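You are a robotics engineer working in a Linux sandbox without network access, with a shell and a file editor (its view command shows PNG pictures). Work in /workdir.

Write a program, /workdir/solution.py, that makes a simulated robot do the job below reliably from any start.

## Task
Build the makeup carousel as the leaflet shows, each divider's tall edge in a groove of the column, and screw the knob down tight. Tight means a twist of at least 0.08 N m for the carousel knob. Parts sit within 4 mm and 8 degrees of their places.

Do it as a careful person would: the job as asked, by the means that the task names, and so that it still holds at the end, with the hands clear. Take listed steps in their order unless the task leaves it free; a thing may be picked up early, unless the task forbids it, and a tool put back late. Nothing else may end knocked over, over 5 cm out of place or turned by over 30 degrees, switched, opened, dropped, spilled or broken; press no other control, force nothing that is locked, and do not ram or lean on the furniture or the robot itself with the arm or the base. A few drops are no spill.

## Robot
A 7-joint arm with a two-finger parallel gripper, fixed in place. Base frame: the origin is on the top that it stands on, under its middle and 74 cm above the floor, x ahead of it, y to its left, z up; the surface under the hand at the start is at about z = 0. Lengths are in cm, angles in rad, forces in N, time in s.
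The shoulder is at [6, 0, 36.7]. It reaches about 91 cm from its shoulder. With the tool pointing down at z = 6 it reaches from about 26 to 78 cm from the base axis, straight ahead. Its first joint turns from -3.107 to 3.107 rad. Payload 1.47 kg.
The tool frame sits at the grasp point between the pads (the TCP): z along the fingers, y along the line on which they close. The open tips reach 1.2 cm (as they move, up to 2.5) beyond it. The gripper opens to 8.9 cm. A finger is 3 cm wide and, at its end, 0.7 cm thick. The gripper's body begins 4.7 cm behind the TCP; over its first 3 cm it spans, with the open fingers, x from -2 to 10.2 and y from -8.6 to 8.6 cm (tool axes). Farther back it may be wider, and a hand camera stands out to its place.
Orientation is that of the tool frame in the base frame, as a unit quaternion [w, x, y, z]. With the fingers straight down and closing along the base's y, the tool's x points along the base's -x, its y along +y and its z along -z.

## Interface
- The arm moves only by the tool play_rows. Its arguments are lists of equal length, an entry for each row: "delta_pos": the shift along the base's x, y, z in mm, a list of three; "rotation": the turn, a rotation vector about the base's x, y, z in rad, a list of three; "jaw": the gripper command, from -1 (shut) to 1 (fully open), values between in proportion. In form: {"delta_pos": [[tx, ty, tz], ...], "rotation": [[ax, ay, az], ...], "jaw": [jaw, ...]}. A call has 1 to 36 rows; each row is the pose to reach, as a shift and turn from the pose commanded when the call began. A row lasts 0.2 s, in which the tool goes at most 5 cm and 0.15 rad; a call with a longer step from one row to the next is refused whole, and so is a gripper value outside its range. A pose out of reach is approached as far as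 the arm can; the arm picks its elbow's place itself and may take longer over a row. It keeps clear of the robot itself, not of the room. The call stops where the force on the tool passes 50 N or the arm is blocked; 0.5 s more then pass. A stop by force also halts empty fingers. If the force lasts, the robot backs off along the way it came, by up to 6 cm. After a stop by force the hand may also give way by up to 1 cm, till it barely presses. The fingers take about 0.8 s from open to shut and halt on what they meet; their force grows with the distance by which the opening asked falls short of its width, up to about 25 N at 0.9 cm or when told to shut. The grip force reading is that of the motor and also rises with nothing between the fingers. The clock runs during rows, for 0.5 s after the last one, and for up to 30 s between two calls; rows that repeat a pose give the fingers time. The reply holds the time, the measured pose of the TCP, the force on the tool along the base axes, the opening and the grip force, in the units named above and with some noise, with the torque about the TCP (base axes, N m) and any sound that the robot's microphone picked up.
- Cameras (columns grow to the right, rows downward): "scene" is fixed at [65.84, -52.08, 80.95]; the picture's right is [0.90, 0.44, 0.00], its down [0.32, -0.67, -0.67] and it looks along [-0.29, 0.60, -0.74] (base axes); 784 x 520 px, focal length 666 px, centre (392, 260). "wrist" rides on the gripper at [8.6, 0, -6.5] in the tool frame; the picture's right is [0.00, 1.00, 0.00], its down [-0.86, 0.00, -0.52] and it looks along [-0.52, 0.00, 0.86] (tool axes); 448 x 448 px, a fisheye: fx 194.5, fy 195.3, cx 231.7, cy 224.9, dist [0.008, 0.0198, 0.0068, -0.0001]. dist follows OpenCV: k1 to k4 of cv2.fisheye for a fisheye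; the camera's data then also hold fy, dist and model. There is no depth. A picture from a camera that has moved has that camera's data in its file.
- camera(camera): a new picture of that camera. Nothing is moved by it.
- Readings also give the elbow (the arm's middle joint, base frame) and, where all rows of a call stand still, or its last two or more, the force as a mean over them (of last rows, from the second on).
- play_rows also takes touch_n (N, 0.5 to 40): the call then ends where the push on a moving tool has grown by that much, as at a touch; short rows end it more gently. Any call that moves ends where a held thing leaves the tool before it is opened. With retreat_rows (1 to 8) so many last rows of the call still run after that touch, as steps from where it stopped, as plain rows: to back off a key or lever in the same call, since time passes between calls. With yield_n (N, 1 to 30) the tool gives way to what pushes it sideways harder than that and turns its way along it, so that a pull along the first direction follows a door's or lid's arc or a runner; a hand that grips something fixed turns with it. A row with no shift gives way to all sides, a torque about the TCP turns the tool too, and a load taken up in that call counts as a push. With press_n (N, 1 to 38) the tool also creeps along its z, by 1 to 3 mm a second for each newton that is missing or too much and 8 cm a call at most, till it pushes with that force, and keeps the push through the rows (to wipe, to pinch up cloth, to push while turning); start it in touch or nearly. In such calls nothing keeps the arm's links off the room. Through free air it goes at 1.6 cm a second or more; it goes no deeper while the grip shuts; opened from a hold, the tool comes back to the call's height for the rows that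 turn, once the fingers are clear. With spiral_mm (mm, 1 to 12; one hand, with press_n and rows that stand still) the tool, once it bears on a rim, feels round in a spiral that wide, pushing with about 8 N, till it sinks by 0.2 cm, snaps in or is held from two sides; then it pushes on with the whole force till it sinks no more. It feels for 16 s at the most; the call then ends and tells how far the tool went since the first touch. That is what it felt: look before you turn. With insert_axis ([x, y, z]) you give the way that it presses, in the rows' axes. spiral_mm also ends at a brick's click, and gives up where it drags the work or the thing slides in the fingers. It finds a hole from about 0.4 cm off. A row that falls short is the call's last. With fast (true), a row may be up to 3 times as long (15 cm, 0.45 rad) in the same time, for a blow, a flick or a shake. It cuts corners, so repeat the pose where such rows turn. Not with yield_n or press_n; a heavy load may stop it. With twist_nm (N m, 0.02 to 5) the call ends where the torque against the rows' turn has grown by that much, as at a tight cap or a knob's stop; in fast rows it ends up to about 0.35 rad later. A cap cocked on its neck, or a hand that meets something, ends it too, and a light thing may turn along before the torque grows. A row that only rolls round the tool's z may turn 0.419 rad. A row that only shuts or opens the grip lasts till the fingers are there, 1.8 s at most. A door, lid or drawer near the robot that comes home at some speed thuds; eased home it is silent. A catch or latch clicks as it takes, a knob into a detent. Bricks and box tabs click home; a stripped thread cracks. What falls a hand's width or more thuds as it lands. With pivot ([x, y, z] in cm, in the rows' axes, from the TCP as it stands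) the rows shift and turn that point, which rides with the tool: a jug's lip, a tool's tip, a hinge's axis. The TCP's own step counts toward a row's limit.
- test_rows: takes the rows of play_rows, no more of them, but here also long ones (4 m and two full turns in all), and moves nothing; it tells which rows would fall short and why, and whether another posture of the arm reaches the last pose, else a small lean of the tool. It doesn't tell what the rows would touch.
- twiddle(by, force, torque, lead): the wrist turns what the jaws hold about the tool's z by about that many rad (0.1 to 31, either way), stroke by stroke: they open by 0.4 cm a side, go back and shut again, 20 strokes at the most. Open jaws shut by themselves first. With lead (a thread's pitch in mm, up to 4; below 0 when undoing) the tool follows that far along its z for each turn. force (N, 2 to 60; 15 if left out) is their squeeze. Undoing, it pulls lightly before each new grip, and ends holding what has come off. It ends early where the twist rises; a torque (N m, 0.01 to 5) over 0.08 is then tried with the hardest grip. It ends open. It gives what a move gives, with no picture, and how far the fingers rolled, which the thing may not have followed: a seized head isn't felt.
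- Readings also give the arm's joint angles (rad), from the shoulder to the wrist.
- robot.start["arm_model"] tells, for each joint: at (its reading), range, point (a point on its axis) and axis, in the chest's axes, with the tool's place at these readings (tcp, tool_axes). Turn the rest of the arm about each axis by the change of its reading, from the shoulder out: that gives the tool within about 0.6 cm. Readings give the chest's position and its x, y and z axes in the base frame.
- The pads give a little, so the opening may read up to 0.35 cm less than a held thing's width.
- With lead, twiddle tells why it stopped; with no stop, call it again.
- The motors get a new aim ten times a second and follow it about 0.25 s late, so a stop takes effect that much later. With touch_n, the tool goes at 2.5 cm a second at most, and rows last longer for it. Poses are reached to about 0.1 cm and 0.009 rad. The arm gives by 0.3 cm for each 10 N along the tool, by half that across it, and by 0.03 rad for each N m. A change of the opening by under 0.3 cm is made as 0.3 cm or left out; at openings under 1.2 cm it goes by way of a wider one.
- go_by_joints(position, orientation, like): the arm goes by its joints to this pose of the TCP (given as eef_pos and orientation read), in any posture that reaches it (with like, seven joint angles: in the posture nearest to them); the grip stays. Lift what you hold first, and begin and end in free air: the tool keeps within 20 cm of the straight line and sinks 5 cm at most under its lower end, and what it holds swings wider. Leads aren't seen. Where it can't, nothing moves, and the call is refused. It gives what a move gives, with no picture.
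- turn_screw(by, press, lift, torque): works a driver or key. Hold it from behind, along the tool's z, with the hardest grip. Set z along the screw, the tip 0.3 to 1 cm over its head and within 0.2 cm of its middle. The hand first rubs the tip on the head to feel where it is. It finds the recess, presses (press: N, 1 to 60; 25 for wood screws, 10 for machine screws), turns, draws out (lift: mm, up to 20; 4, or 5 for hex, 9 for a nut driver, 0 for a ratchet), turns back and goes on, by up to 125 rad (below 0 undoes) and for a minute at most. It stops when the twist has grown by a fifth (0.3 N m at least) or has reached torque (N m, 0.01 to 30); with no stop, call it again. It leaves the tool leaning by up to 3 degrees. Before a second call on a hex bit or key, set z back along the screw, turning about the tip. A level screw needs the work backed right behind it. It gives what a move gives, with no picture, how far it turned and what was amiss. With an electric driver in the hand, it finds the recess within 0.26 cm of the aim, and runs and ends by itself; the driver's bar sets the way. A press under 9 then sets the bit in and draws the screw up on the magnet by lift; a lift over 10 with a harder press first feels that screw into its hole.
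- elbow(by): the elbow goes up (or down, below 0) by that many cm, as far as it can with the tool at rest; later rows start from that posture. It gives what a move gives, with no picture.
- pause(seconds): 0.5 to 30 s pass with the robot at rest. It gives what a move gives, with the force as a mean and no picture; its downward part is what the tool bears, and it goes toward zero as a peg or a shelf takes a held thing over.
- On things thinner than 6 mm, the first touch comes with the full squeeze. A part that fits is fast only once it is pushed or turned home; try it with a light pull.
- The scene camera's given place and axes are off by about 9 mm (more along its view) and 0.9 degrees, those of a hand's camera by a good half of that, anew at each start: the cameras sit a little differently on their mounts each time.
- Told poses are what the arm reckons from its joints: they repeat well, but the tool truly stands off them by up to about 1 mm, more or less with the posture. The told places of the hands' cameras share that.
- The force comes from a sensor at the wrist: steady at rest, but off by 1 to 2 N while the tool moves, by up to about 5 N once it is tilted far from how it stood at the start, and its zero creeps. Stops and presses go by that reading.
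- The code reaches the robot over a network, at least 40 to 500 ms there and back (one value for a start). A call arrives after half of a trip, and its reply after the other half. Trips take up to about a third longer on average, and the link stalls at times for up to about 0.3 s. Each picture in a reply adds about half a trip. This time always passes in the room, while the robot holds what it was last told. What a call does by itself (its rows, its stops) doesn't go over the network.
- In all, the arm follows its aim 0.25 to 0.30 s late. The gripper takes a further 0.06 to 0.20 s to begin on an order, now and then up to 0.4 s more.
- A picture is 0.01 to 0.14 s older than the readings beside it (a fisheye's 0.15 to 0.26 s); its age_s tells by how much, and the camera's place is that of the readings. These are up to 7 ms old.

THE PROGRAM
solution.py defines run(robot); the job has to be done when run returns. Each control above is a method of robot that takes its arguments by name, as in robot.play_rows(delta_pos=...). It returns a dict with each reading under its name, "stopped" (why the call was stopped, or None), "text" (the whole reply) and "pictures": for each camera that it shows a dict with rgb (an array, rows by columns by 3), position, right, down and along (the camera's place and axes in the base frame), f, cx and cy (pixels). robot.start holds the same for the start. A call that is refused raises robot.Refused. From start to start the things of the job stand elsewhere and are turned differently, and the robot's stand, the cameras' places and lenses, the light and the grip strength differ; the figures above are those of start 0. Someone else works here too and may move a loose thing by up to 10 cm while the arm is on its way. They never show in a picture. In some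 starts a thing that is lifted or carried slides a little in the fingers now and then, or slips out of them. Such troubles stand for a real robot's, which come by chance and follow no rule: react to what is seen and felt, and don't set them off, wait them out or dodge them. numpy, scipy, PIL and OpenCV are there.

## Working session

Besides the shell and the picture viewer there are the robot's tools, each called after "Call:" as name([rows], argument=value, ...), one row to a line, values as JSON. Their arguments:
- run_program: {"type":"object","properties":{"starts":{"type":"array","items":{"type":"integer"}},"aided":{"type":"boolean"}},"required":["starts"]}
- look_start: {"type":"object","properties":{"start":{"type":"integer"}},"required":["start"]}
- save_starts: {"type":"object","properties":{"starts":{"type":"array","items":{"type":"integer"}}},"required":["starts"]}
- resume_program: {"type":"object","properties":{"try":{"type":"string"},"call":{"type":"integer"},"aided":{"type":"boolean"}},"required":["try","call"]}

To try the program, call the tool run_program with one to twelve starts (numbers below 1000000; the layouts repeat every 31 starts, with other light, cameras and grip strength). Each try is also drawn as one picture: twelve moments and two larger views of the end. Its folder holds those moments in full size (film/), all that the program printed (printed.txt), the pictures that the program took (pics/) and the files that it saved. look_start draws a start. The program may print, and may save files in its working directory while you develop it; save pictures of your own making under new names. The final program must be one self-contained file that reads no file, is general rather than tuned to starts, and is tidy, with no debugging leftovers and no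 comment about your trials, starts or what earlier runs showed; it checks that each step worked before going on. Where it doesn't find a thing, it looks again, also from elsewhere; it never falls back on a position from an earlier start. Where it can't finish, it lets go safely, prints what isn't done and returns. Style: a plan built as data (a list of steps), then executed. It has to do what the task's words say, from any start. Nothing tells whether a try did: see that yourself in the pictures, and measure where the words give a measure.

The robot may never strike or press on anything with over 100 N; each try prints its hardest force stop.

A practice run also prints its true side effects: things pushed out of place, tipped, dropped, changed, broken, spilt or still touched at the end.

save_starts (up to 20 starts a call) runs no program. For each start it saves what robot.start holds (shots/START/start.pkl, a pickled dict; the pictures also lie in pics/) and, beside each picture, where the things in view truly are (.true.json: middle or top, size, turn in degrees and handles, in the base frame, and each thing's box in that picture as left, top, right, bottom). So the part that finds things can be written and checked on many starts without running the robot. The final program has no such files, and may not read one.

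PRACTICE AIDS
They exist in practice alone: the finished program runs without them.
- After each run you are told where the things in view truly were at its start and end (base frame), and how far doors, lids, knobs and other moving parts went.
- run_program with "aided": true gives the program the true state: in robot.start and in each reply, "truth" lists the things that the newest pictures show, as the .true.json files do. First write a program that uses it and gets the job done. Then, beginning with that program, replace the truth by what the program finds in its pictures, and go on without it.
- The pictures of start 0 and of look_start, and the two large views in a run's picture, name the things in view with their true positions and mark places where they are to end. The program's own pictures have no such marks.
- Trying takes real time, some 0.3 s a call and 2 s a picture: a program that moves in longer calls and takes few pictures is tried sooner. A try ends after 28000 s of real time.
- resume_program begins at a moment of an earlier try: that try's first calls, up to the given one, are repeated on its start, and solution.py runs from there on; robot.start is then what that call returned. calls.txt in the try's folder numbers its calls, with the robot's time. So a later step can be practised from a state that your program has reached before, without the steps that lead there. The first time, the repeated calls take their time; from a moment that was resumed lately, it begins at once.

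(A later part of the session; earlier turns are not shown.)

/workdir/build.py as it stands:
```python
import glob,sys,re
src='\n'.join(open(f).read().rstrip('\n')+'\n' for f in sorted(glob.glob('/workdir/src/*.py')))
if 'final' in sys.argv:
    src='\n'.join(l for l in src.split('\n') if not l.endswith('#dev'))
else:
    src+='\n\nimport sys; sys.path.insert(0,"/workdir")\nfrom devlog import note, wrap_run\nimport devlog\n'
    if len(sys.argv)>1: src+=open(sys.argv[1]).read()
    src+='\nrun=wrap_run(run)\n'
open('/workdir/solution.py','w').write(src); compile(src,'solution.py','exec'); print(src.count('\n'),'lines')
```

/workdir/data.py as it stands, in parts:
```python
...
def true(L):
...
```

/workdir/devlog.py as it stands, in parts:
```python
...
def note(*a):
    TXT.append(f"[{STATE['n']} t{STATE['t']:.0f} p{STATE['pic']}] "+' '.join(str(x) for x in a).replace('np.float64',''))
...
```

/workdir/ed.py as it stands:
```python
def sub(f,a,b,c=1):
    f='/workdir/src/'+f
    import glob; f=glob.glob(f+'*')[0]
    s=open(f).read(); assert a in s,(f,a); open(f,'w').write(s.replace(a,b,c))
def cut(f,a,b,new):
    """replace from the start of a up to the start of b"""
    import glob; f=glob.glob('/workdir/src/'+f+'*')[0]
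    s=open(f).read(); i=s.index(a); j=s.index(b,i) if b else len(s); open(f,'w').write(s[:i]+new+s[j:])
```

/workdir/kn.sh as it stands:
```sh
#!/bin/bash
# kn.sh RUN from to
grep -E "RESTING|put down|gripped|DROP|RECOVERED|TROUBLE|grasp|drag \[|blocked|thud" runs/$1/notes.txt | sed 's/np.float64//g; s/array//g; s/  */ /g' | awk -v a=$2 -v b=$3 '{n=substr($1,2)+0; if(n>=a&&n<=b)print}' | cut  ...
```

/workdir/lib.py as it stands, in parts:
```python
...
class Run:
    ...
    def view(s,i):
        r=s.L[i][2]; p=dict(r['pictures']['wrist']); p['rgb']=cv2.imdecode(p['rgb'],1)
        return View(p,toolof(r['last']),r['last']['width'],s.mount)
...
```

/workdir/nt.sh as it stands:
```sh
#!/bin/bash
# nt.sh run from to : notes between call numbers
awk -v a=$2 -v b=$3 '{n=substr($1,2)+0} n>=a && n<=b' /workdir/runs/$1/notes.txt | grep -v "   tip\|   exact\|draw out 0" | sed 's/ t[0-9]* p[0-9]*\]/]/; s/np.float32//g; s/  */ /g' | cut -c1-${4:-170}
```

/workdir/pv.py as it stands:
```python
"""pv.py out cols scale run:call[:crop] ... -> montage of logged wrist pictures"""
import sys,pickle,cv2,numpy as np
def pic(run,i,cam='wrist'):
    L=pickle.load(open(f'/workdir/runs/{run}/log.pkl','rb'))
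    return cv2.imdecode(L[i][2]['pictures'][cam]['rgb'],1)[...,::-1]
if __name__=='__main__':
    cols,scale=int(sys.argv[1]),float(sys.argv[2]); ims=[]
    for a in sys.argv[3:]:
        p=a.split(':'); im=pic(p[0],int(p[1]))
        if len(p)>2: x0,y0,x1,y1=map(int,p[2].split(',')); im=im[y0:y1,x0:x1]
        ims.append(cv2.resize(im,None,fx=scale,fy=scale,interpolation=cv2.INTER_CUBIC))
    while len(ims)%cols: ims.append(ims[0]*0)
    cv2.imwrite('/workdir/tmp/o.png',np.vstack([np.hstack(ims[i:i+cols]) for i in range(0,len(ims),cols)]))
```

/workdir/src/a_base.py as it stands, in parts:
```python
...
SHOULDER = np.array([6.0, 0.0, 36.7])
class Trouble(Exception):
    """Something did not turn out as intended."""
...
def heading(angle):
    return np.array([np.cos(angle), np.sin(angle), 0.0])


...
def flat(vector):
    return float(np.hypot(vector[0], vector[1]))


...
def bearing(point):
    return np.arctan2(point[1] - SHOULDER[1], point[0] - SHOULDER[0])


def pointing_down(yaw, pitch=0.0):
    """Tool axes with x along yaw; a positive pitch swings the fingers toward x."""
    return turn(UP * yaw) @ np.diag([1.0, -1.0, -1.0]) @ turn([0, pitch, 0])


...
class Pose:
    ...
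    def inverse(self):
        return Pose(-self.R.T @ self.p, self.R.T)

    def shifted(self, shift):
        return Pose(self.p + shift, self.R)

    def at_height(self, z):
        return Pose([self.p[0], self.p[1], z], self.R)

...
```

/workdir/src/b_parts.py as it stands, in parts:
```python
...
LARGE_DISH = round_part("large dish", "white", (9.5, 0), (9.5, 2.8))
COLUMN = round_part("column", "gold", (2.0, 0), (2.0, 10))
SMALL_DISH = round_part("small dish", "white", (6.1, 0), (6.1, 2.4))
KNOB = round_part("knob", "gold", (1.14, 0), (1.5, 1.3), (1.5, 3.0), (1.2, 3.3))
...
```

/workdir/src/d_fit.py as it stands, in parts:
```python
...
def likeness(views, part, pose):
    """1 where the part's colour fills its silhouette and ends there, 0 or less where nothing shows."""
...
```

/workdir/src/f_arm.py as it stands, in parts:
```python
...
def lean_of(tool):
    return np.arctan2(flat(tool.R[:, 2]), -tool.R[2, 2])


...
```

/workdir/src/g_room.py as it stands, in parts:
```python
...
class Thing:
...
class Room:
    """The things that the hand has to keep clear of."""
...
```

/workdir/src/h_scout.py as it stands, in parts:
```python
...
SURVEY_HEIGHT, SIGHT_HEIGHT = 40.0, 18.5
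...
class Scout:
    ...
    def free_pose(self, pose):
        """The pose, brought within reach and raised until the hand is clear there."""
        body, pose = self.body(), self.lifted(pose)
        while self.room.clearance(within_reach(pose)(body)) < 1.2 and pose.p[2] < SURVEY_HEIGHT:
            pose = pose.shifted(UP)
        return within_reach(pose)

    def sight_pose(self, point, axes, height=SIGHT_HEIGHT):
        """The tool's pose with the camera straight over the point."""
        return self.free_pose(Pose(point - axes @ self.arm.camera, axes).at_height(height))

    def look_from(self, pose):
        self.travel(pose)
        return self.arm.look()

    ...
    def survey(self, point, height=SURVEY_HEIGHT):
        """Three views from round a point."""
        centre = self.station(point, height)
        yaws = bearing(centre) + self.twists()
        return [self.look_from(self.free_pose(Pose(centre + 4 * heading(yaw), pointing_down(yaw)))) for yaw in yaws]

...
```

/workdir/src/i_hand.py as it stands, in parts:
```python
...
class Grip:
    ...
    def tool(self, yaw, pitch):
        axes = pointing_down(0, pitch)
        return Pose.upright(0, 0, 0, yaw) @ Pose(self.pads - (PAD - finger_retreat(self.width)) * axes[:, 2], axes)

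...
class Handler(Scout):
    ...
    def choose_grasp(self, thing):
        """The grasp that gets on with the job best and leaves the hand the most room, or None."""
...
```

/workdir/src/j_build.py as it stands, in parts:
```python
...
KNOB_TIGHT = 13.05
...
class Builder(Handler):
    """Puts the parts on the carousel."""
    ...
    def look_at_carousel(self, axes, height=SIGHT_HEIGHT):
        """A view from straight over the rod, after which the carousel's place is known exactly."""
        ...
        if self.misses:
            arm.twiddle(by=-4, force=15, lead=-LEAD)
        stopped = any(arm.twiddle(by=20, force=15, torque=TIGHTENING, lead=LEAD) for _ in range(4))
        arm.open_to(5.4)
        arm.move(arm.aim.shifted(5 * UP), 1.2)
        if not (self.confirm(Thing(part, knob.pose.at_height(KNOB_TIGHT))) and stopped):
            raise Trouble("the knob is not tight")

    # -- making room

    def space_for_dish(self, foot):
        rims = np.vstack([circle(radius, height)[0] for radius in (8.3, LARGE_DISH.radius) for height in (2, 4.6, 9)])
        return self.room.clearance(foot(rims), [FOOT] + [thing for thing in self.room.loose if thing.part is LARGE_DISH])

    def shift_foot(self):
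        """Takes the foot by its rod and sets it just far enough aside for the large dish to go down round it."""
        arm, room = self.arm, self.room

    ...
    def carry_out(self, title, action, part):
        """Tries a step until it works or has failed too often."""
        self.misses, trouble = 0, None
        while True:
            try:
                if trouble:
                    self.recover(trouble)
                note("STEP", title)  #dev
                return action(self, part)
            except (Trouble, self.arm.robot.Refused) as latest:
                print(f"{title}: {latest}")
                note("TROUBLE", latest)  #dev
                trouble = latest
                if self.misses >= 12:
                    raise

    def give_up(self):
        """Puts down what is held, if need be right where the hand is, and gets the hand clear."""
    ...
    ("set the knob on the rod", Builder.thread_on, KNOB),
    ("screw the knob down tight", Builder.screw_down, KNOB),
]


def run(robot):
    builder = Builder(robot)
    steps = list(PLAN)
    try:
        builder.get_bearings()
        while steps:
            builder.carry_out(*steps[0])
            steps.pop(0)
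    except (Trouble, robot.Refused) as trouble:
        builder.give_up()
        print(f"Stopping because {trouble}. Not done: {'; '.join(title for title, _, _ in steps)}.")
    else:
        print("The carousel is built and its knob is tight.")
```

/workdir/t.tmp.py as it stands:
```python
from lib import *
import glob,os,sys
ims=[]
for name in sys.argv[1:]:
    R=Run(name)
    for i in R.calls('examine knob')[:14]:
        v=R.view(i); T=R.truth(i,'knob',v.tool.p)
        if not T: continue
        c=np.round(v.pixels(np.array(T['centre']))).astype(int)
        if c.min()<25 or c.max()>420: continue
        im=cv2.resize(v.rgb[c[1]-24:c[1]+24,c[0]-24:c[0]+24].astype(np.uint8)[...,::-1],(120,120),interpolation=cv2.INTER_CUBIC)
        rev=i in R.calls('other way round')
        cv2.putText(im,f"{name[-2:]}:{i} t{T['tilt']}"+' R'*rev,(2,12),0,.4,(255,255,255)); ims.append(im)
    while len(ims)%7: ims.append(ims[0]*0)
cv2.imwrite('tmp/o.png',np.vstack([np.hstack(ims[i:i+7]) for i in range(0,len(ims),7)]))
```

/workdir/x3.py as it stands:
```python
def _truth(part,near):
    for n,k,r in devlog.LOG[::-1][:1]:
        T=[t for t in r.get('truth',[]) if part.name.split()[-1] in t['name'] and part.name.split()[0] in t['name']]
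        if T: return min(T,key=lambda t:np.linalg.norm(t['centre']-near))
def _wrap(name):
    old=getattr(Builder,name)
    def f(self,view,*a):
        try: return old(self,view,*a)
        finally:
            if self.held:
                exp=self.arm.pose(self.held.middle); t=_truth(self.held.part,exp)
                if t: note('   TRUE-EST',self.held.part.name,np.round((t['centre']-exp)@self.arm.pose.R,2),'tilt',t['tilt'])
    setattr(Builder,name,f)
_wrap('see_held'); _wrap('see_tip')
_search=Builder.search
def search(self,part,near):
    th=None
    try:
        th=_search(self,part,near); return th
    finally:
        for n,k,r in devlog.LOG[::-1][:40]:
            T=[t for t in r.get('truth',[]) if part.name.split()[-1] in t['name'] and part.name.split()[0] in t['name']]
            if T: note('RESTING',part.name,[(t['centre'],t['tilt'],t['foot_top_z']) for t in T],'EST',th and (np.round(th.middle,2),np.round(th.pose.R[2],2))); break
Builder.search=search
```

Call:
run_program(starts=[114,101,122,103,110,116,95,119,106,112])

```text
start 114: the program ran to its end; ended at 744 s after 290 calls; force stops 0; side effects: none; picture: runs/040_start114/film.png
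truly, at the start (base frame, cm): carousel foot middle [52.6, -17.3, 7.1], turned 74.0 degrees; large carousel dish middle [28.3, -10.7, 1.4], turned 156.0 degrees; grooved column middle [43.0, 11.5, 5.0], turned -143.0 degrees; carousel divider middle [72.5, -7.9, 5.4], turned -111.0 degrees; carousel divider middle [77.2, -9.7, 5.4], turned -111.0 degrees; carousel divider middle [81.8, -11.5, 5.4], turned -111.0 degrees; small carousel dish middle [77.2, 6.2, 1.2], turned -62.0 degrees; carousel knob middle [57.9, 7.3, 1.7], turned -45.0 degrees; leaflet middle [49.7, 26.3, 13.3], turned 0.0 degrees
truly, at the end (base frame, cm): large carousel dish middle [52.5, -17.3, 3.2], turned 161.0 degrees; carousel divider middle [51.9, -22.3, 7.0], turned -98.0 degrees; carousel divider middle [57.1, -15.2, 7.0], turned 24.0 degrees; small carousel dish middle [52.6, -17.3, 13.4], turned -85.0 degrees; carousel knob middle [52.6, -17.3, 14.7], turned -71.0 degrees; slotted block middle [73.5, -8.4, 1.1], turned -21.0 degrees
The carousel is built and its knob is tight.

start 101: the program ran to its end; ended at 706 s after 287 calls; force stops 0; side effects: none; picture: runs/040_start101/film.png
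truly, at the start (base frame, cm): carousel foot middle [47.3, 3.3, 7.1], turned 83.0 degrees; large carousel dish middle [24.4, 15.4, 1.4], turned -176.0 degrees; grooved column middle [29.4, 33.8, 5.0], turned -142.0 degrees; carousel divider middle [69.0, 15.7, 5.4], turned -86.0 degrees; carousel divider middle [74.0, 16.0, 5.4], turned -86.0 degrees; carousel divider middle [79.0, 16.4, 5.4], turned -86.0 degrees; small carousel dish middle [45.5, 30.3, 1.2], turned 30.0 degrees; carousel knob middle [66.6, 4.9, 1.7], turned 69.0 degrees; slotted block middle [74.0, 16.0, 1.1], turned 4.0 degrees
truly, at the end (base frame, cm): large carousel dish middle [47.3, 3.5, 3.2], turned 165.0 degrees; carousel divider middle [42.3, 4.3, 7.0], turned 168.0 degrees; carousel divider middle [48.9, -1.3, 7.0], turned -71.0 degrees; carousel divider middle [50.4, 7.3, 7.0], turned 51.0 degrees; small carousel dish middle [47.3, 3.4, 13.4], turned 2.0 degrees; carousel knob middle [47.3, 3.4, 14.7], turned 70.0 degrees; slotted block middle [71.2, 15.9, 1.1], turned 4.0 degrees
The carousel is built and its knob is tight.

start 122: the program ran to its end; ended at 771 s after 284 calls; force stops 0; side effects: none; picture: runs/040_start122/film.png
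truly, at the start (base frame, cm): carousel foot middle [42.4, 25.3, 7.1], turned 132.0 degrees; large carousel dish middle [30.8, 0.5, 1.4], turned -163.0 degrees; grooved column middle [28.0, 32.0, 5.0], turned -32.0 degrees; carousel divider middle [62.2, 29.9, 5.4], turned -48.0 degrees; carousel divider middle [65.9, 33.2, 5.4], turned -48.0 degrees; carousel divider middle [69.6, 36.5, 5.4], turned -48.0 degrees; small carousel dish middle [54.8, 46.7, 1.2], turned 4.0 degrees; carousel knob middle [20.8, 26.4, 1.7], turned -115.0 degrees; leaflet middle [20.9, 47.7, 13.3], turned 49.0 degrees
truly, at the end (base frame, cm): large carousel dish middle [42.3, 25.4, 3.2], turned -120.0 degrees; carousel divider middle [37.6, 23.7, 7.0], turned -162.0 degrees; carousel divider middle [46.1, 21.9, 7.0], turned -42.0 degrees; carousel divider middle [43.2, 30.2, 7.0], turned 79.0 degrees; small carousel dish middle [42.3, 25.3, 13.4], turned -5.0 degrees; carousel knob middle [42.3, 25.3, 14.7], turned -67.0 degrees; slotted block middle [65.3, 32.7, 1.1], turned 42.0 degrees; leaflet middle [20.9, 47.7, 13.3], turned 49.0 degrees
The carousel is built and its knob is tight.

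start 103: the program ran to its end; ended at 770 s after 286 calls; force stops 0; side effects: none; picture: runs/040_start103/film.png
truly, at the start (base frame, cm): carousel foot middle [33.6, -25.9, 7.1], turned 40.0 degrees; large carousel dish middle [43.1, -2.3, 1.4], turned -131.0 degrees; grooved column middle [57.7, -8.8, 5.0], turned 31.0 degrees; carousel divider middle [55.5, -20.6, 5.4], turned -159.0 degrees; carousel divider middle [57.3, -25.3, 5.4], turned -159.0 degrees; carousel divider middle [59.1, -30.0, 5.4], turned -159.0 degrees; small carousel dish middle [75.4, -18.1, 1.2], turned 45.0 degrees; carousel knob middle [64.9, -40.4, 1.7], turned 150.0 degrees; leaflet middle [71.9, 11.8, 13.3], turned -44.0 degrees
truly, at the end (base frame, cm): large carousel dish middle [33.6, -25.9, 3.2], turned -161.0 degrees; carousel divider middle [31.0, -30.1, 7.0], turned -122.0 degrees; carousel divider middle [38.6, -25.9, 7.0], turned -1.0 degrees; small carousel dish middle [33.6, -25.9, 13.4], turned 17.0 degrees; carousel knob middle [33.6, -25.9, 14.7], turned 145.0 degrees; slotted block middle [57.3, -25.3, 1.1], turned -69.0 degrees
The carousel is built and its knob is tight.

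start 110: the program ran to its end; ended at 816 s after 347 calls; force stops 0; side effects: none; picture: runs/040_start110/film.png
truly, at the start (base frame, cm): carousel foot middle [41.1, -0.5, 7.1], turned -133.0 degrees; large carousel dish middle [25.5, 12.2, 1.4], turned 142.0 degrees; grooved column middle [41.3, 23.2, 5.0], turned 42.0 degrees; carousel divider middle [50.4, -18.7, 5.4], turned -100.0 degrees; carousel divider middle [55.3, -19.6, 5.4], turned -100.0 degrees; carousel divider middle [60.2, -20.5, 5.4], turned -100.0 degrees; small carousel dish middle [67.8, -7.9, 1.2], turned 98.0 degrees; carousel knob middle [50.3, 12.1, 1.7], turned 89.0 degrees; slotted block middle [55.3, -19.6, 1.1], turned -10.0 degrees
truly, at the end (base frame, cm): large carousel dish middle [43.1, -4.2, 3.2], turned 67.0 degrees; carousel divider middle [38.5, -2.2, 7.0], turned 156.0 degrees; carousel divider middle [47.1, -1.2, 7.0], turned 38.0 degrees; small carousel dish middle [43.2, -4.2, 13.4], turned 115.0 degrees; carousel knob middle [43.2, -4.2, 14.7], turned -6.0 degrees; slotted block middle [55.3, -19.6, 1.1], turned -10.0 degrees; leaflet middle [69.3, 22.7, 13.3], turned -42.0 degrees
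The carousel is built and its knob is tight.

start 116: the program ran to its end; ended at 713 s after 313 calls; force stops 0; side effects: none; picture: runs/040_start116/film.png
truly, at the start (base frame, cm): carousel foot middle [56.2, 1.6, 7.1], turned 50.0 degrees; large carousel dish middle [37.2, 14.3, 1.4], turned 135.0 degrees; grooved column middle [44.3, 34.5, 5.0], turned -111.0 degrees; carousel divider middle [55.7, -23.6, 5.4], turned -114.0 degrees; carousel divider middle [60.2, -25.6, 5.4], turned -114.0 degrees; carousel divider middle [64.8, -27.7, 5.4], turned -114.0 degrees; small carousel dish middle [39.7, -9.5, 1.2], turned -32.0 degrees; carousel knob middle [47.3, 24.1, 1.7], turned 42.0 degrees; slotted block middle [60.2, -25.6, 1.1], turned -24.0 degrees
truly, at the end (base frame, cm): large carousel dish middle [56.3, 1.6, 3.2], turned 121.0 degrees; carousel divider middle [51.2, 1.5, 7.0], turned -177.0 degrees; carousel divider middle [58.7, -2.7, 7.0], turned -59.0 degrees; small carousel dish middle [56.3, 1.6, 13.4], turned -15.0 degrees; carousel knob middle [56.2, 1.6, 14.7], turned 171.0 degrees; leaflet middle [72.5, 21.2, 13.3], turned -45.0 degrees; slotted block middle [60.2, -25.6, 1.1], turned -24.0 degrees
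The carousel is built and its knob is tight.

start 95: the program ran to its end; ended at 702 s after 294 calls; force stops 0; side effects: none; picture: runs/040_start95/film.png
truly, at the start (base frame, cm): carousel foot middle [42.7, 12.7, 7.1], turned 121.0 degrees; large carousel dish middle [23.7, 23.2, 1.4], turned 137.0 degrees; grooved column middle [32.5, 36.6, 5.0], turned 35.0 degrees; carousel divider middle [36.3, -7.1, 5.4], turned -156.0 degrees; carousel divider middle [38.3, -11.7, 5.4], turned -156.0 degrees; carousel divider middle [40.3, -16.3, 5.4], turned -156.0 degrees; small carousel dish middle [57.4, -1.4, 1.2], turned 42.0 degrees; carousel knob middle [25.4, 5.0, 1.7], turned -131.0 degrees; slotted block middle [38.3, -11.7, 1.1], turned -66.0 degrees; leaflet middle [59.4, 32.7, 13.3], turned -45.0 degrees
truly, at the end (base frame, cm): large carousel dish middle [42.7, 12.7, 3.2], turned -177.0 degrees; carousel divider middle [44.9, 17.1, 7.0], turned 63.0 degrees; small carousel dish middle [42.7, 12.7, 13.4], turned 60.0 degrees; carousel knob middle [42.7, 12.7, 14.7], turned -75.0 degrees; leaflet middle [59.4, 32.7, 13.3], turned -45.0 degrees; slotted block middle [38.4, -11.8, 1.1], turned -66.0 degrees
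The carousel is built and its knob is tight.

start 119: the program ran to its end; ended at 882 s after 388 calls; force stops 0; side effects: none; picture: runs/040_start119/film.png
truly, at the start (base frame, cm): carousel foot middle [50.6, -2.5, 7.1], turned 123.0 degrees; large carousel dish middle [30.9, 10.7, 1.4], turned 135.0 degrees; grooved column middle [57.1, 10.9, 5.0], turned 155.0 degrees; carousel divider middle [50.5, -24.9, 5.4], turned -109.0 degrees; carousel divider middle [55.3, -26.6, 5.4], turned -109.0 degrees; carousel divider middle [60.0, -28.2, 5.4], turned -109.0 degrees; small carousel dish middle [72.9, -18.3, 1.2], turned 93.0 degrees; carousel knob middle [40.2, -19.2, 1.7], turned 92.0 degrees; leaflet middle [74.2, 15.9, 13.3], turned -49.0 degrees; slotted block middle [55.3, -26.6, 1.1], turned -19.0 degrees
truly, at the end (base frame, cm): large carousel dish middle [50.6, -2.5, 3.2], turned 170.0 degrees; grooved column middle [50.6, -2.5, 7.2], turned -170.0 degrees; carousel divider middle [45.9, -0.7, 7.0], turned 158.0 degrees; carousel divider middle [51.4, -7.5, 7.0], turned -81.0 degrees; carousel divider middle [54.4, 0.7, 7.0], turned 40.0 degrees; small carousel dish middle [50.6, -2.5, 13.4], turned 114.0 degrees; carousel knob middle [50.6, -2.5, 14.7], turned 123.0 degrees; leaflet middle [74.2, 15.9, 13.3], turned -49.0 degrees; slotted block middle [55.2, -26.6, 1.1], turned -19.0 degrees
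put the small dish over the rod: the small dish was no longer where it had been
put the small dish over the rod: it slipped out of the fingers
put the small dish over the rod: the small dish was no longer where it had been
The carousel is built and its knob is tight.

start 106: the program ran to its end; ended at 954 s after 367 calls; force stops 0; side effects: none; picture: runs/040_start106/film.png
truly, at the start (base frame, cm): carousel foot middle [19.0, 39.8, 7.1], turned -87.0 degrees; large carousel dish middle [27.5, 60.7, 1.4], turned 94.0 degrees; grooved column middle [46.4, 56.4, 5.0], turned -120.0 degrees; carousel divider middle [23.0, 26.3, 5.4], turned -150.0 degrees; carousel divider middle [25.5, 22.0, 5.4], turned -150.0 degrees; carousel divider middle [28.0, 17.7, 5.4], turned -150.0 degrees; small carousel dish middle [44.8, 3.9, 1.2], turned 87.0 degrees; carousel knob middle [36.4, 34.6, 1.7], turned 14.0 degrees; leaflet middle [65.4, 36.7, 13.3], turned -88.0 degrees; slotted block middle [25.5, 22.0, 1.1], turned -60.0 degrees
truly, at the end (base frame, cm): large carousel dish middle [19.0, 39.8, 3.2], turned 122.0 degrees; grooved column middle [19.0, 39.7, 7.2], turned -94.0 degrees; carousel divider middle [16.8, 44.2, 7.0], turned 117.0 degrees; carousel divider middle [24.0, 39.3, 7.0], turned -5.0 degrees; carousel divider middle [16.1, 35.6, 7.0], turned -126.0 degrees; small carousel dish middle [19.0, 39.8, 13.4], turned 136.0 degrees; carousel knob middle [19.0, 39.8, 14.7], turned 89.0 degrees; slotted block middle [25.5, 21.9, 1.1], turned -60.0 degrees
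put the large dish over the rod: the large dish was no longer where it had been
put the small dish over the rod: it slipped out of the fingers
The carousel is built and its knob is tight.

start 112: the program ran to its end; ended at 688 s after 284 calls; force stops 0; side effects: none; picture: runs/040_start112/film.png
truly, at the start (base frame, cm): carousel foot middle [58.4, -0.9, 7.1], turned 46.0 degrees; large carousel dish middle [29.4, 7.8, 1.4], turned 157.0 degrees; grooved column middle [42.2, 22.5, 5.0], turned 125.0 degrees; carousel divider middle [45.7, -21.7, 5.4], turned -109.0 degrees; carousel divider middle [50.4, -23.4, 5.4], turned -109.0 degrees; carousel divider middle [55.1, -25.0, 5.4], turned -109.0 degrees; small carousel dish middle [69.1, -16.2, 1.2], turned 40.0 degrees; carousel knob middle [43.1, -4.1, 1.7], turned 149.0 degrees; slotted block middle [50.4, -23.4, 1.1], turned -19.0 degrees
truly, at the end (base frame, cm): large carousel dish middle [58.3, -1.0, 3.2], turned 154.0 degrees; carousel divider middle [53.6, 0.6, 7.0], turned 161.0 degrees; carousel divider middle [59.4, -5.9, 7.0], turned -78.0 degrees; small carousel dish middle [58.4, -1.0, 13.4], turned 46.0 degrees; carousel knob middle [58.4, -1.0, 14.7], turned -65.0 degrees; leaflet middle [73.7, 15.2, 13.3], turned -44.0 degrees; slotted block middle [50.4, -23.4, 1.1], turned -19.0 degrees
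The carousel is built and its knob is tight.
```

```bash
cd /workdir && ls runs/040_start95 runs/040_start95/film; ls runs/040_start95/pics | tail -4; tail -12 runs/040_start95/calls.txt | cut -c1-260
```

```text
runs/040_start95:
calls.txt
film
film.png
pics
printed.txt
solution.py

runs/040_start95/film:
00_0s.png
01_31s.png
02_60s.png
03_92s.png
04_121s.png
05_157s.png
06_214s.png
07_271s.png
08_345s.png
09_431s.png
10_536s.png
11_702s.png
322_wrist.json
322_wrist.png
338_wrist.json
338_wrist.png
283 534.4 s play_rows
284 536.4 s play_rows
285 537.6 s play_rows
286 600.8 s twiddle
287 661.0 s twiddle
288 694.8 s twiddle
289 695.9 s play_rows
290 697.9 s play_rows
291 699.4 s play_rows
292 700.6 s play_rows
293 701.5 s play_rows
294 701.7 s camera
```

View /workdir/runs/040_start95/film.png

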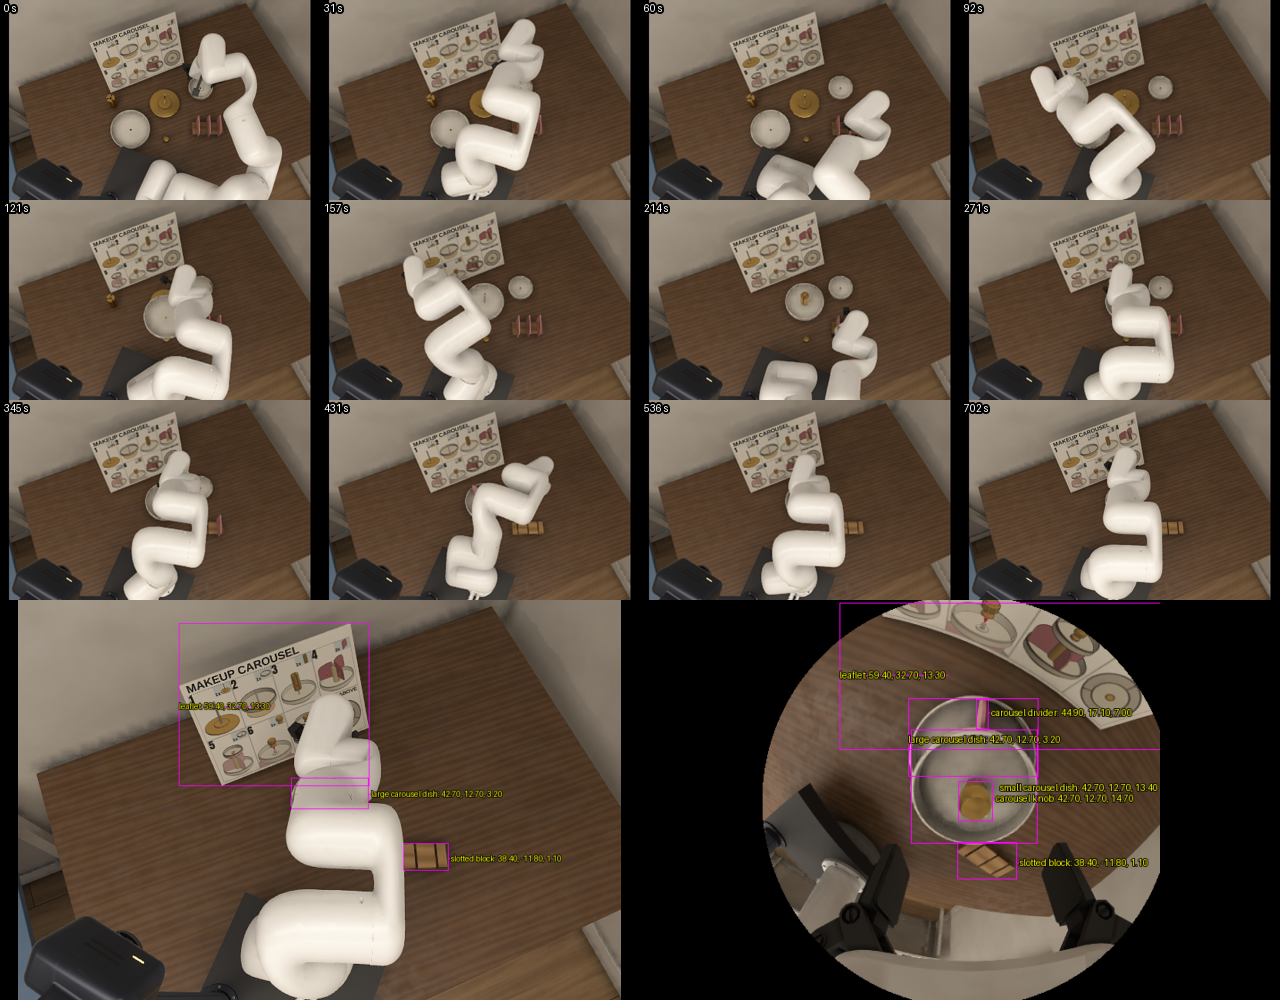

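```bash
cd /workdir && ls shots | wc -l; cat t15.py | head -40; cat data.py | head -30
```

```text
40
import lib
from lib import *
lib.note=lambda *a: None
for s in range(31):
    T=true(survey(s)); B=Builder.__new__(Builder); B.room=r=Room(); B.random=np.random.default_rng(0); B.misses=0
    r.foot=Pose([*T['foot'][0]['centre'][:2],0])
    D=sorted([Thing(DIVIDER,tpose(t,DIVIDER)) for t in T['divider']],key=lambda t:flat(t.middle-SHOULDER))
    h=D[0]; nearer=h.pose.R[:,1]*np.sign((SHOULDER-h.middle)@h.pose.R[:,1])
    for d in np.arange(-3,8,.1):
        G=[g for _,g in B.conceivable_grasps(Thing(DIVIDER,D[2].pose.shifted(d*nearer))) if g.final]
        if G: break
    if d>-3: print(s,round(d,1),[round(g.pitch,2) for g in G],round(flat(D[2].middle-SHOULDER),1))
import pickle,glob,numpy as np
def survey(s):
    f=[g for r in ('014','015','016') for g in glob.glob(f'/workdir/runs/{r}_start{s}/log.pkl')][0]
    return pickle.load(open(f,'rb'))
def true(L):
    T={}
    for t,r in L:
        for x in r.get('truth',[]):
            T[(x['name'].replace('carousel ','').split()[0],tuple(x['centre']))]=x
    o={}
    for (n,c),x in T.items(): o.setdefault(n,[]).append(x)
    return o
```

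```bash
cd /workdir && cat > t18.py <<'E'
import lib
from lib import *
lib.note=lambda *a: None
D={}
for s in range(31):
    T=true(survey(s))
    for k,v in T.items():
        D.setdefault(k,[]).append((round(min(flat(np.array(t['centre'])-SHOULDER) for t in v),1),round(max(flat(np.array(t['centre'])-SHOULDER) for t in v),1)))
for k,v in D.items(): print(k,'near',sorted(a for a,b in v)[:4],'far',sorted(b for a,b in v)[-5:])
B=Builder.__new__(Builder); B.room=r=Room(); B.random=np.random.default_rng(0); B.misses=0
for part in (LARGE_DISH,COLUMN,SMALL_DISH,KNOB):
    ok=[];fin=[]
    for d in list(range(14,30,1))+list(range(56,92,1)):
        th=Thing(part,Pose(SHOULDER*[1,1,0]+d*heading(-.35))); r.loose=[th]
        g=B.choose_grasp(th)
        if g: ok.append(d)
        if g and g.final: fin.append(d)
    print(part.name,'any',ok[0],ok[-1],'final',fin[0],fin[-1])
E
time python t18.py
```

```text
foot near [31.9, 32.7, 34.4, 35.1] far [49.7, 50.2, 50.2, 52.4, 57.4]
large near [18.5, 19.4, 22.1, 22.1] far [34.1, 34.3, 37.2, 64.4, 77.5]
grooved near [32.2, 32.9, 37.9, 38.7] far [52.4, 53.6, 56.5, 69.4, 70.9]
divider near [28.2, 31.1, 32.9, 35.0] far [70.6, 71.5, 73.3, 74.8, 76.7]
small near [32.2, 35.0, 39.0, 40.6] far [70.2, 71.5, 71.7, 71.8, 78.2]
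knob near [17.2, 20.0, 21.2, 21.3] far [52.4, 58.2, 60.8, 62.1, 71.4]
slotted near [29.4, 34.4, 36.4, 39.7] far [66.7, 67.6, 68.5, 69.9, 71.9]
leaflet near [50.0, 51.0, 55.4, 57.5] far [69.8, 70.0, 71.1, 76.9, 77.3]
large dish any 14 87 final 14 84
column any 14 86 final 14 82
small dish any 14 86 final 14 82
knob any 14 84 final 14 81
real	0m21.829s
user	0m21.530s
sys	0m0.232s
```

```bash
cd /workdir && ./nt.sh 039_start12 97 134 150; python t.tmp.py 039_start12 039_start7
```

```text
[97] put down [ 32.23 -14.29 1.88] [-0.78 -0.626 0.002]
[100] grasp knob -6.39 (0, 0, 2.3) 1.1 False False twist 1.11
[102] straighten 24.0
[106] examine knob [0.1 0.08 0. ] 0.77
[106] TROUBLE the knob lies the other way round
[110] straighten 3.0
[114] carousel foot [ 0.01 -0.02 0. ] 0.99 0.98
[114] STEP hold 1
[114] grasp knob -3.7 (0, 0, 2.3) 1.1 False False twist -1.9
[119] examine knob [0.22 0.25 0. ] 0.74
[119] TROUBLE the knob lies the other way round
[121] STEP hold 1
[121] grasp knob -6.24 (0, 0, 2.3) 1.1 False False twist 1.13
[124] straighten 0.7
[128] examine knob [-0.21 -0.26 0. ] 0.78
[132] hover [0.02 0.06 0. ] 0.88
[134] gripped 3.04 [ 0.03 0.03 -0.01]
```

View /workdir/tmp/o.png

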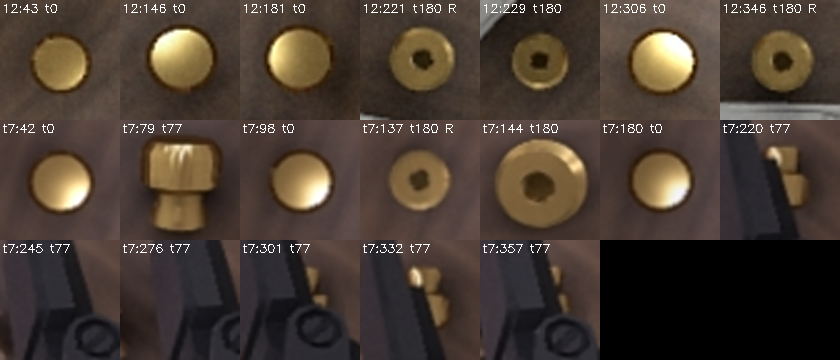

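```bash
cd /workdir && ./kn.sh 039_start7 195 280 140; python - <<'E'
from lib import *
R=Run('039_start7')
for i in (220,245,276): v=R.view(i); print(np.round(v.tool.p,1),np.round(v.tool.R[2],2),round(lean_of(v.tool),2))
E
python pv.py 4 0.8 039_start12:106 039_start12:119 039_start12:128 039_start7:220
```

```text
[215 t486 p44] RESTING knob [([60.6, -11.7, 1.5], 77, [-0.8, 3.7])] EST (([ 60.67, -11.62, 1.6 ]), ([-0.86, -0.5 , 0.09]))
[215 t486 p44] grasp knob -8.22 (0, 0, 2.3) -0.63 False False twist 1.7
[239 t544 p51] RESTING knob [([60.6, -11.7, 1.5], 77, [-0.8, 3.7])] EST (([ 60.67, -11.63, 1.49]), ([ 0.26, -0.97, 0. ]))
[239 t544 p51] TROUBLE the knob was no longer where it had been
[241 t547 p51] grasp knob -8.45 (0, 0, 2.3) -0.63 False False twist 1.7
[264 t595 p58] RESTING knob [([60.6, -11.7, 1.5], 77, [-0.8, 3.7])] EST (([ 60.63, -11.64, 1.49]), ([0.91, 0.42, 0. ]))
[264 t595 p58] TROUBLE the knob was no longer where it had been
[271 t612 p59] grasp knob -9.15 (0, 0, 2.3) -0.63 False False twist 1.72
[ 57.  -12.   19.3] [ 0.72 -0.29 -0.63] 0.88
[ 57.5 -11.1  19.1] [ 0.78 -0.26 -0.57] 0.97
[ 58.1 -11.2  19. ] [ 0.79 -0.21 -0.57] 0.96
```

View /workdir/tmp/o.png

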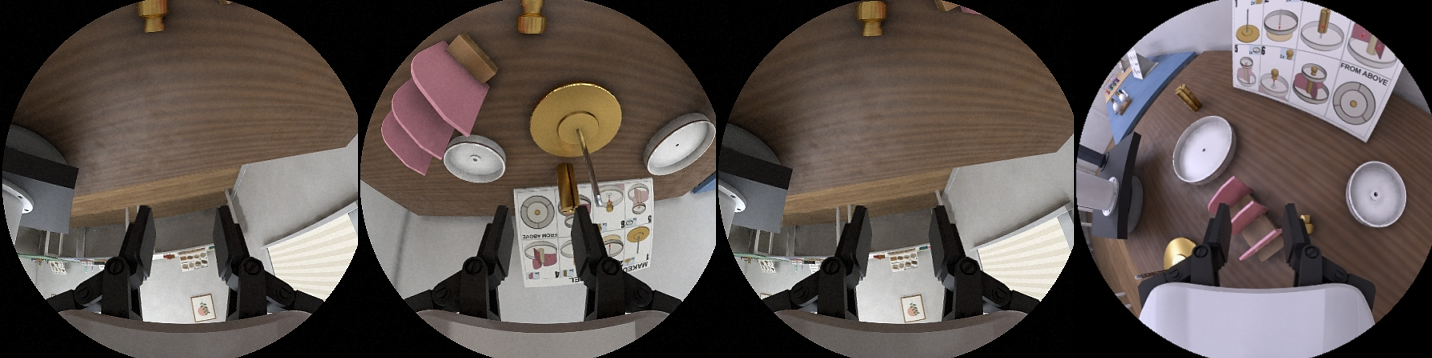

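```bash
cd /workdir && python - <<'E'
from ed import *
cut('h_','    def sight_pose(','    def look_from(','''    def sight_pose(self, point, axes, height=SIGHT_HEIGHT):
        """The tool's pose with the camera straight over the point, or as nearly so as keeps it well in view."""
        tool = Pose(point - axes @ self.arm.camera, axes).at_height(height)
        sight = axes @ np.clip(axes[2] / axes[2, 2], [-0.52, -0.3, 1], [0.2, 0.3, 1])
        return self.free_pose(tool.shifted(sight * [1, 1, 0] * (tool(self.arm.camera) - point)[2] / sight[2]))

''')
sub('j_','''    # -- making room
''','''    def stand_back(self, part):
        """Takes the hand well clear, and looks whether the part on top of the carousel is still there."""
        view = self.look_at_carousel(pointing_down(bearing(self.room.foot.p)), SURVEY_HEIGHT)
        if likeness([view], part, self.room.foot.at_height(KNOB_TIGHT)) < 0.2:
            raise Trouble(f"the {part.name} is not to be seen on the carousel")

    # -- making room
''')
sub('j_','''Builder.screw_down, KNOB),
''','''Builder.screw_down, KNOB),
    ("take the hand clear", Builder.stand_back, KNOB),
''')
sub('j_',"except (Trouble, self.arm.robot.Refused) as latest:","except (Trouble, self.arm.robot.Refused, ValueError) as latest:     # the last from a fit that breaks down")
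sub('j_',"    except (Trouble, robot.Refused) as trouble:\n        builder.give_up()","    except Exception as trouble:\n        builder.give_up()")
sub('j_','''        if likeness([view], part, self.room.foot.at_height(KNOB_TIGHT)) < 0.2:''','''        note("back", likeness([view], part, self.room.foot.at_height(KNOB_TIGHT)))  #dev
        if likeness([view], part, self.room.foot.at_height(KNOB_TIGHT)) < 0.2:''')
E
python - <<'E'
from lib import *
for p in (-.8,-.47,-.16,0,.47,.9):
    axes=pointing_down(.3,p); cam=np.array([8.6,0,-6.5]); point=np.array([40,0,1.])
    tool=Pose(point-axes@cam,axes).at_height(18.5)
    sight=axes@np.clip(axes[2]/axes[2,2],[-.52,-.3,1],[.2,.3,1])
    t=tool.shifted(sight*[1,1,0]*(tool(cam)-point)[2]/sight[2]); d=t.inverse()(point)-cam
    print(p,np.round(d/d[2],2),np.round(t.p-tool.p,1))
E
python build.py x3.py
```

```text
-0.8 [0.2 0.  1. ] [10.4  3.2  0. ]
-0.47 [0.2 0.  1. ] [5.2 1.6 0. ]
-0.16 [0.16 0.   1.  ] [0. 0. 0.]
0 [-0.  0.  1.] [0. 0. 0.]
0.47 [-0.51  0.    1.  ] [0. 0. 0.]
0.9 [-0.52  0.    1.  ] [-12.1  -3.7   0. ]
1964 lines
```

```bash
cd /workdir && python - <<'E'
from ed import *
sub('j_',"pointing_down(bearing(self.room.foot.p)), SURVEY_HEIGHT)","pointing_down(bearing(self.room.foot.p)), 32)")
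E
python build.py x3.py
```

```text
1964 lines
```

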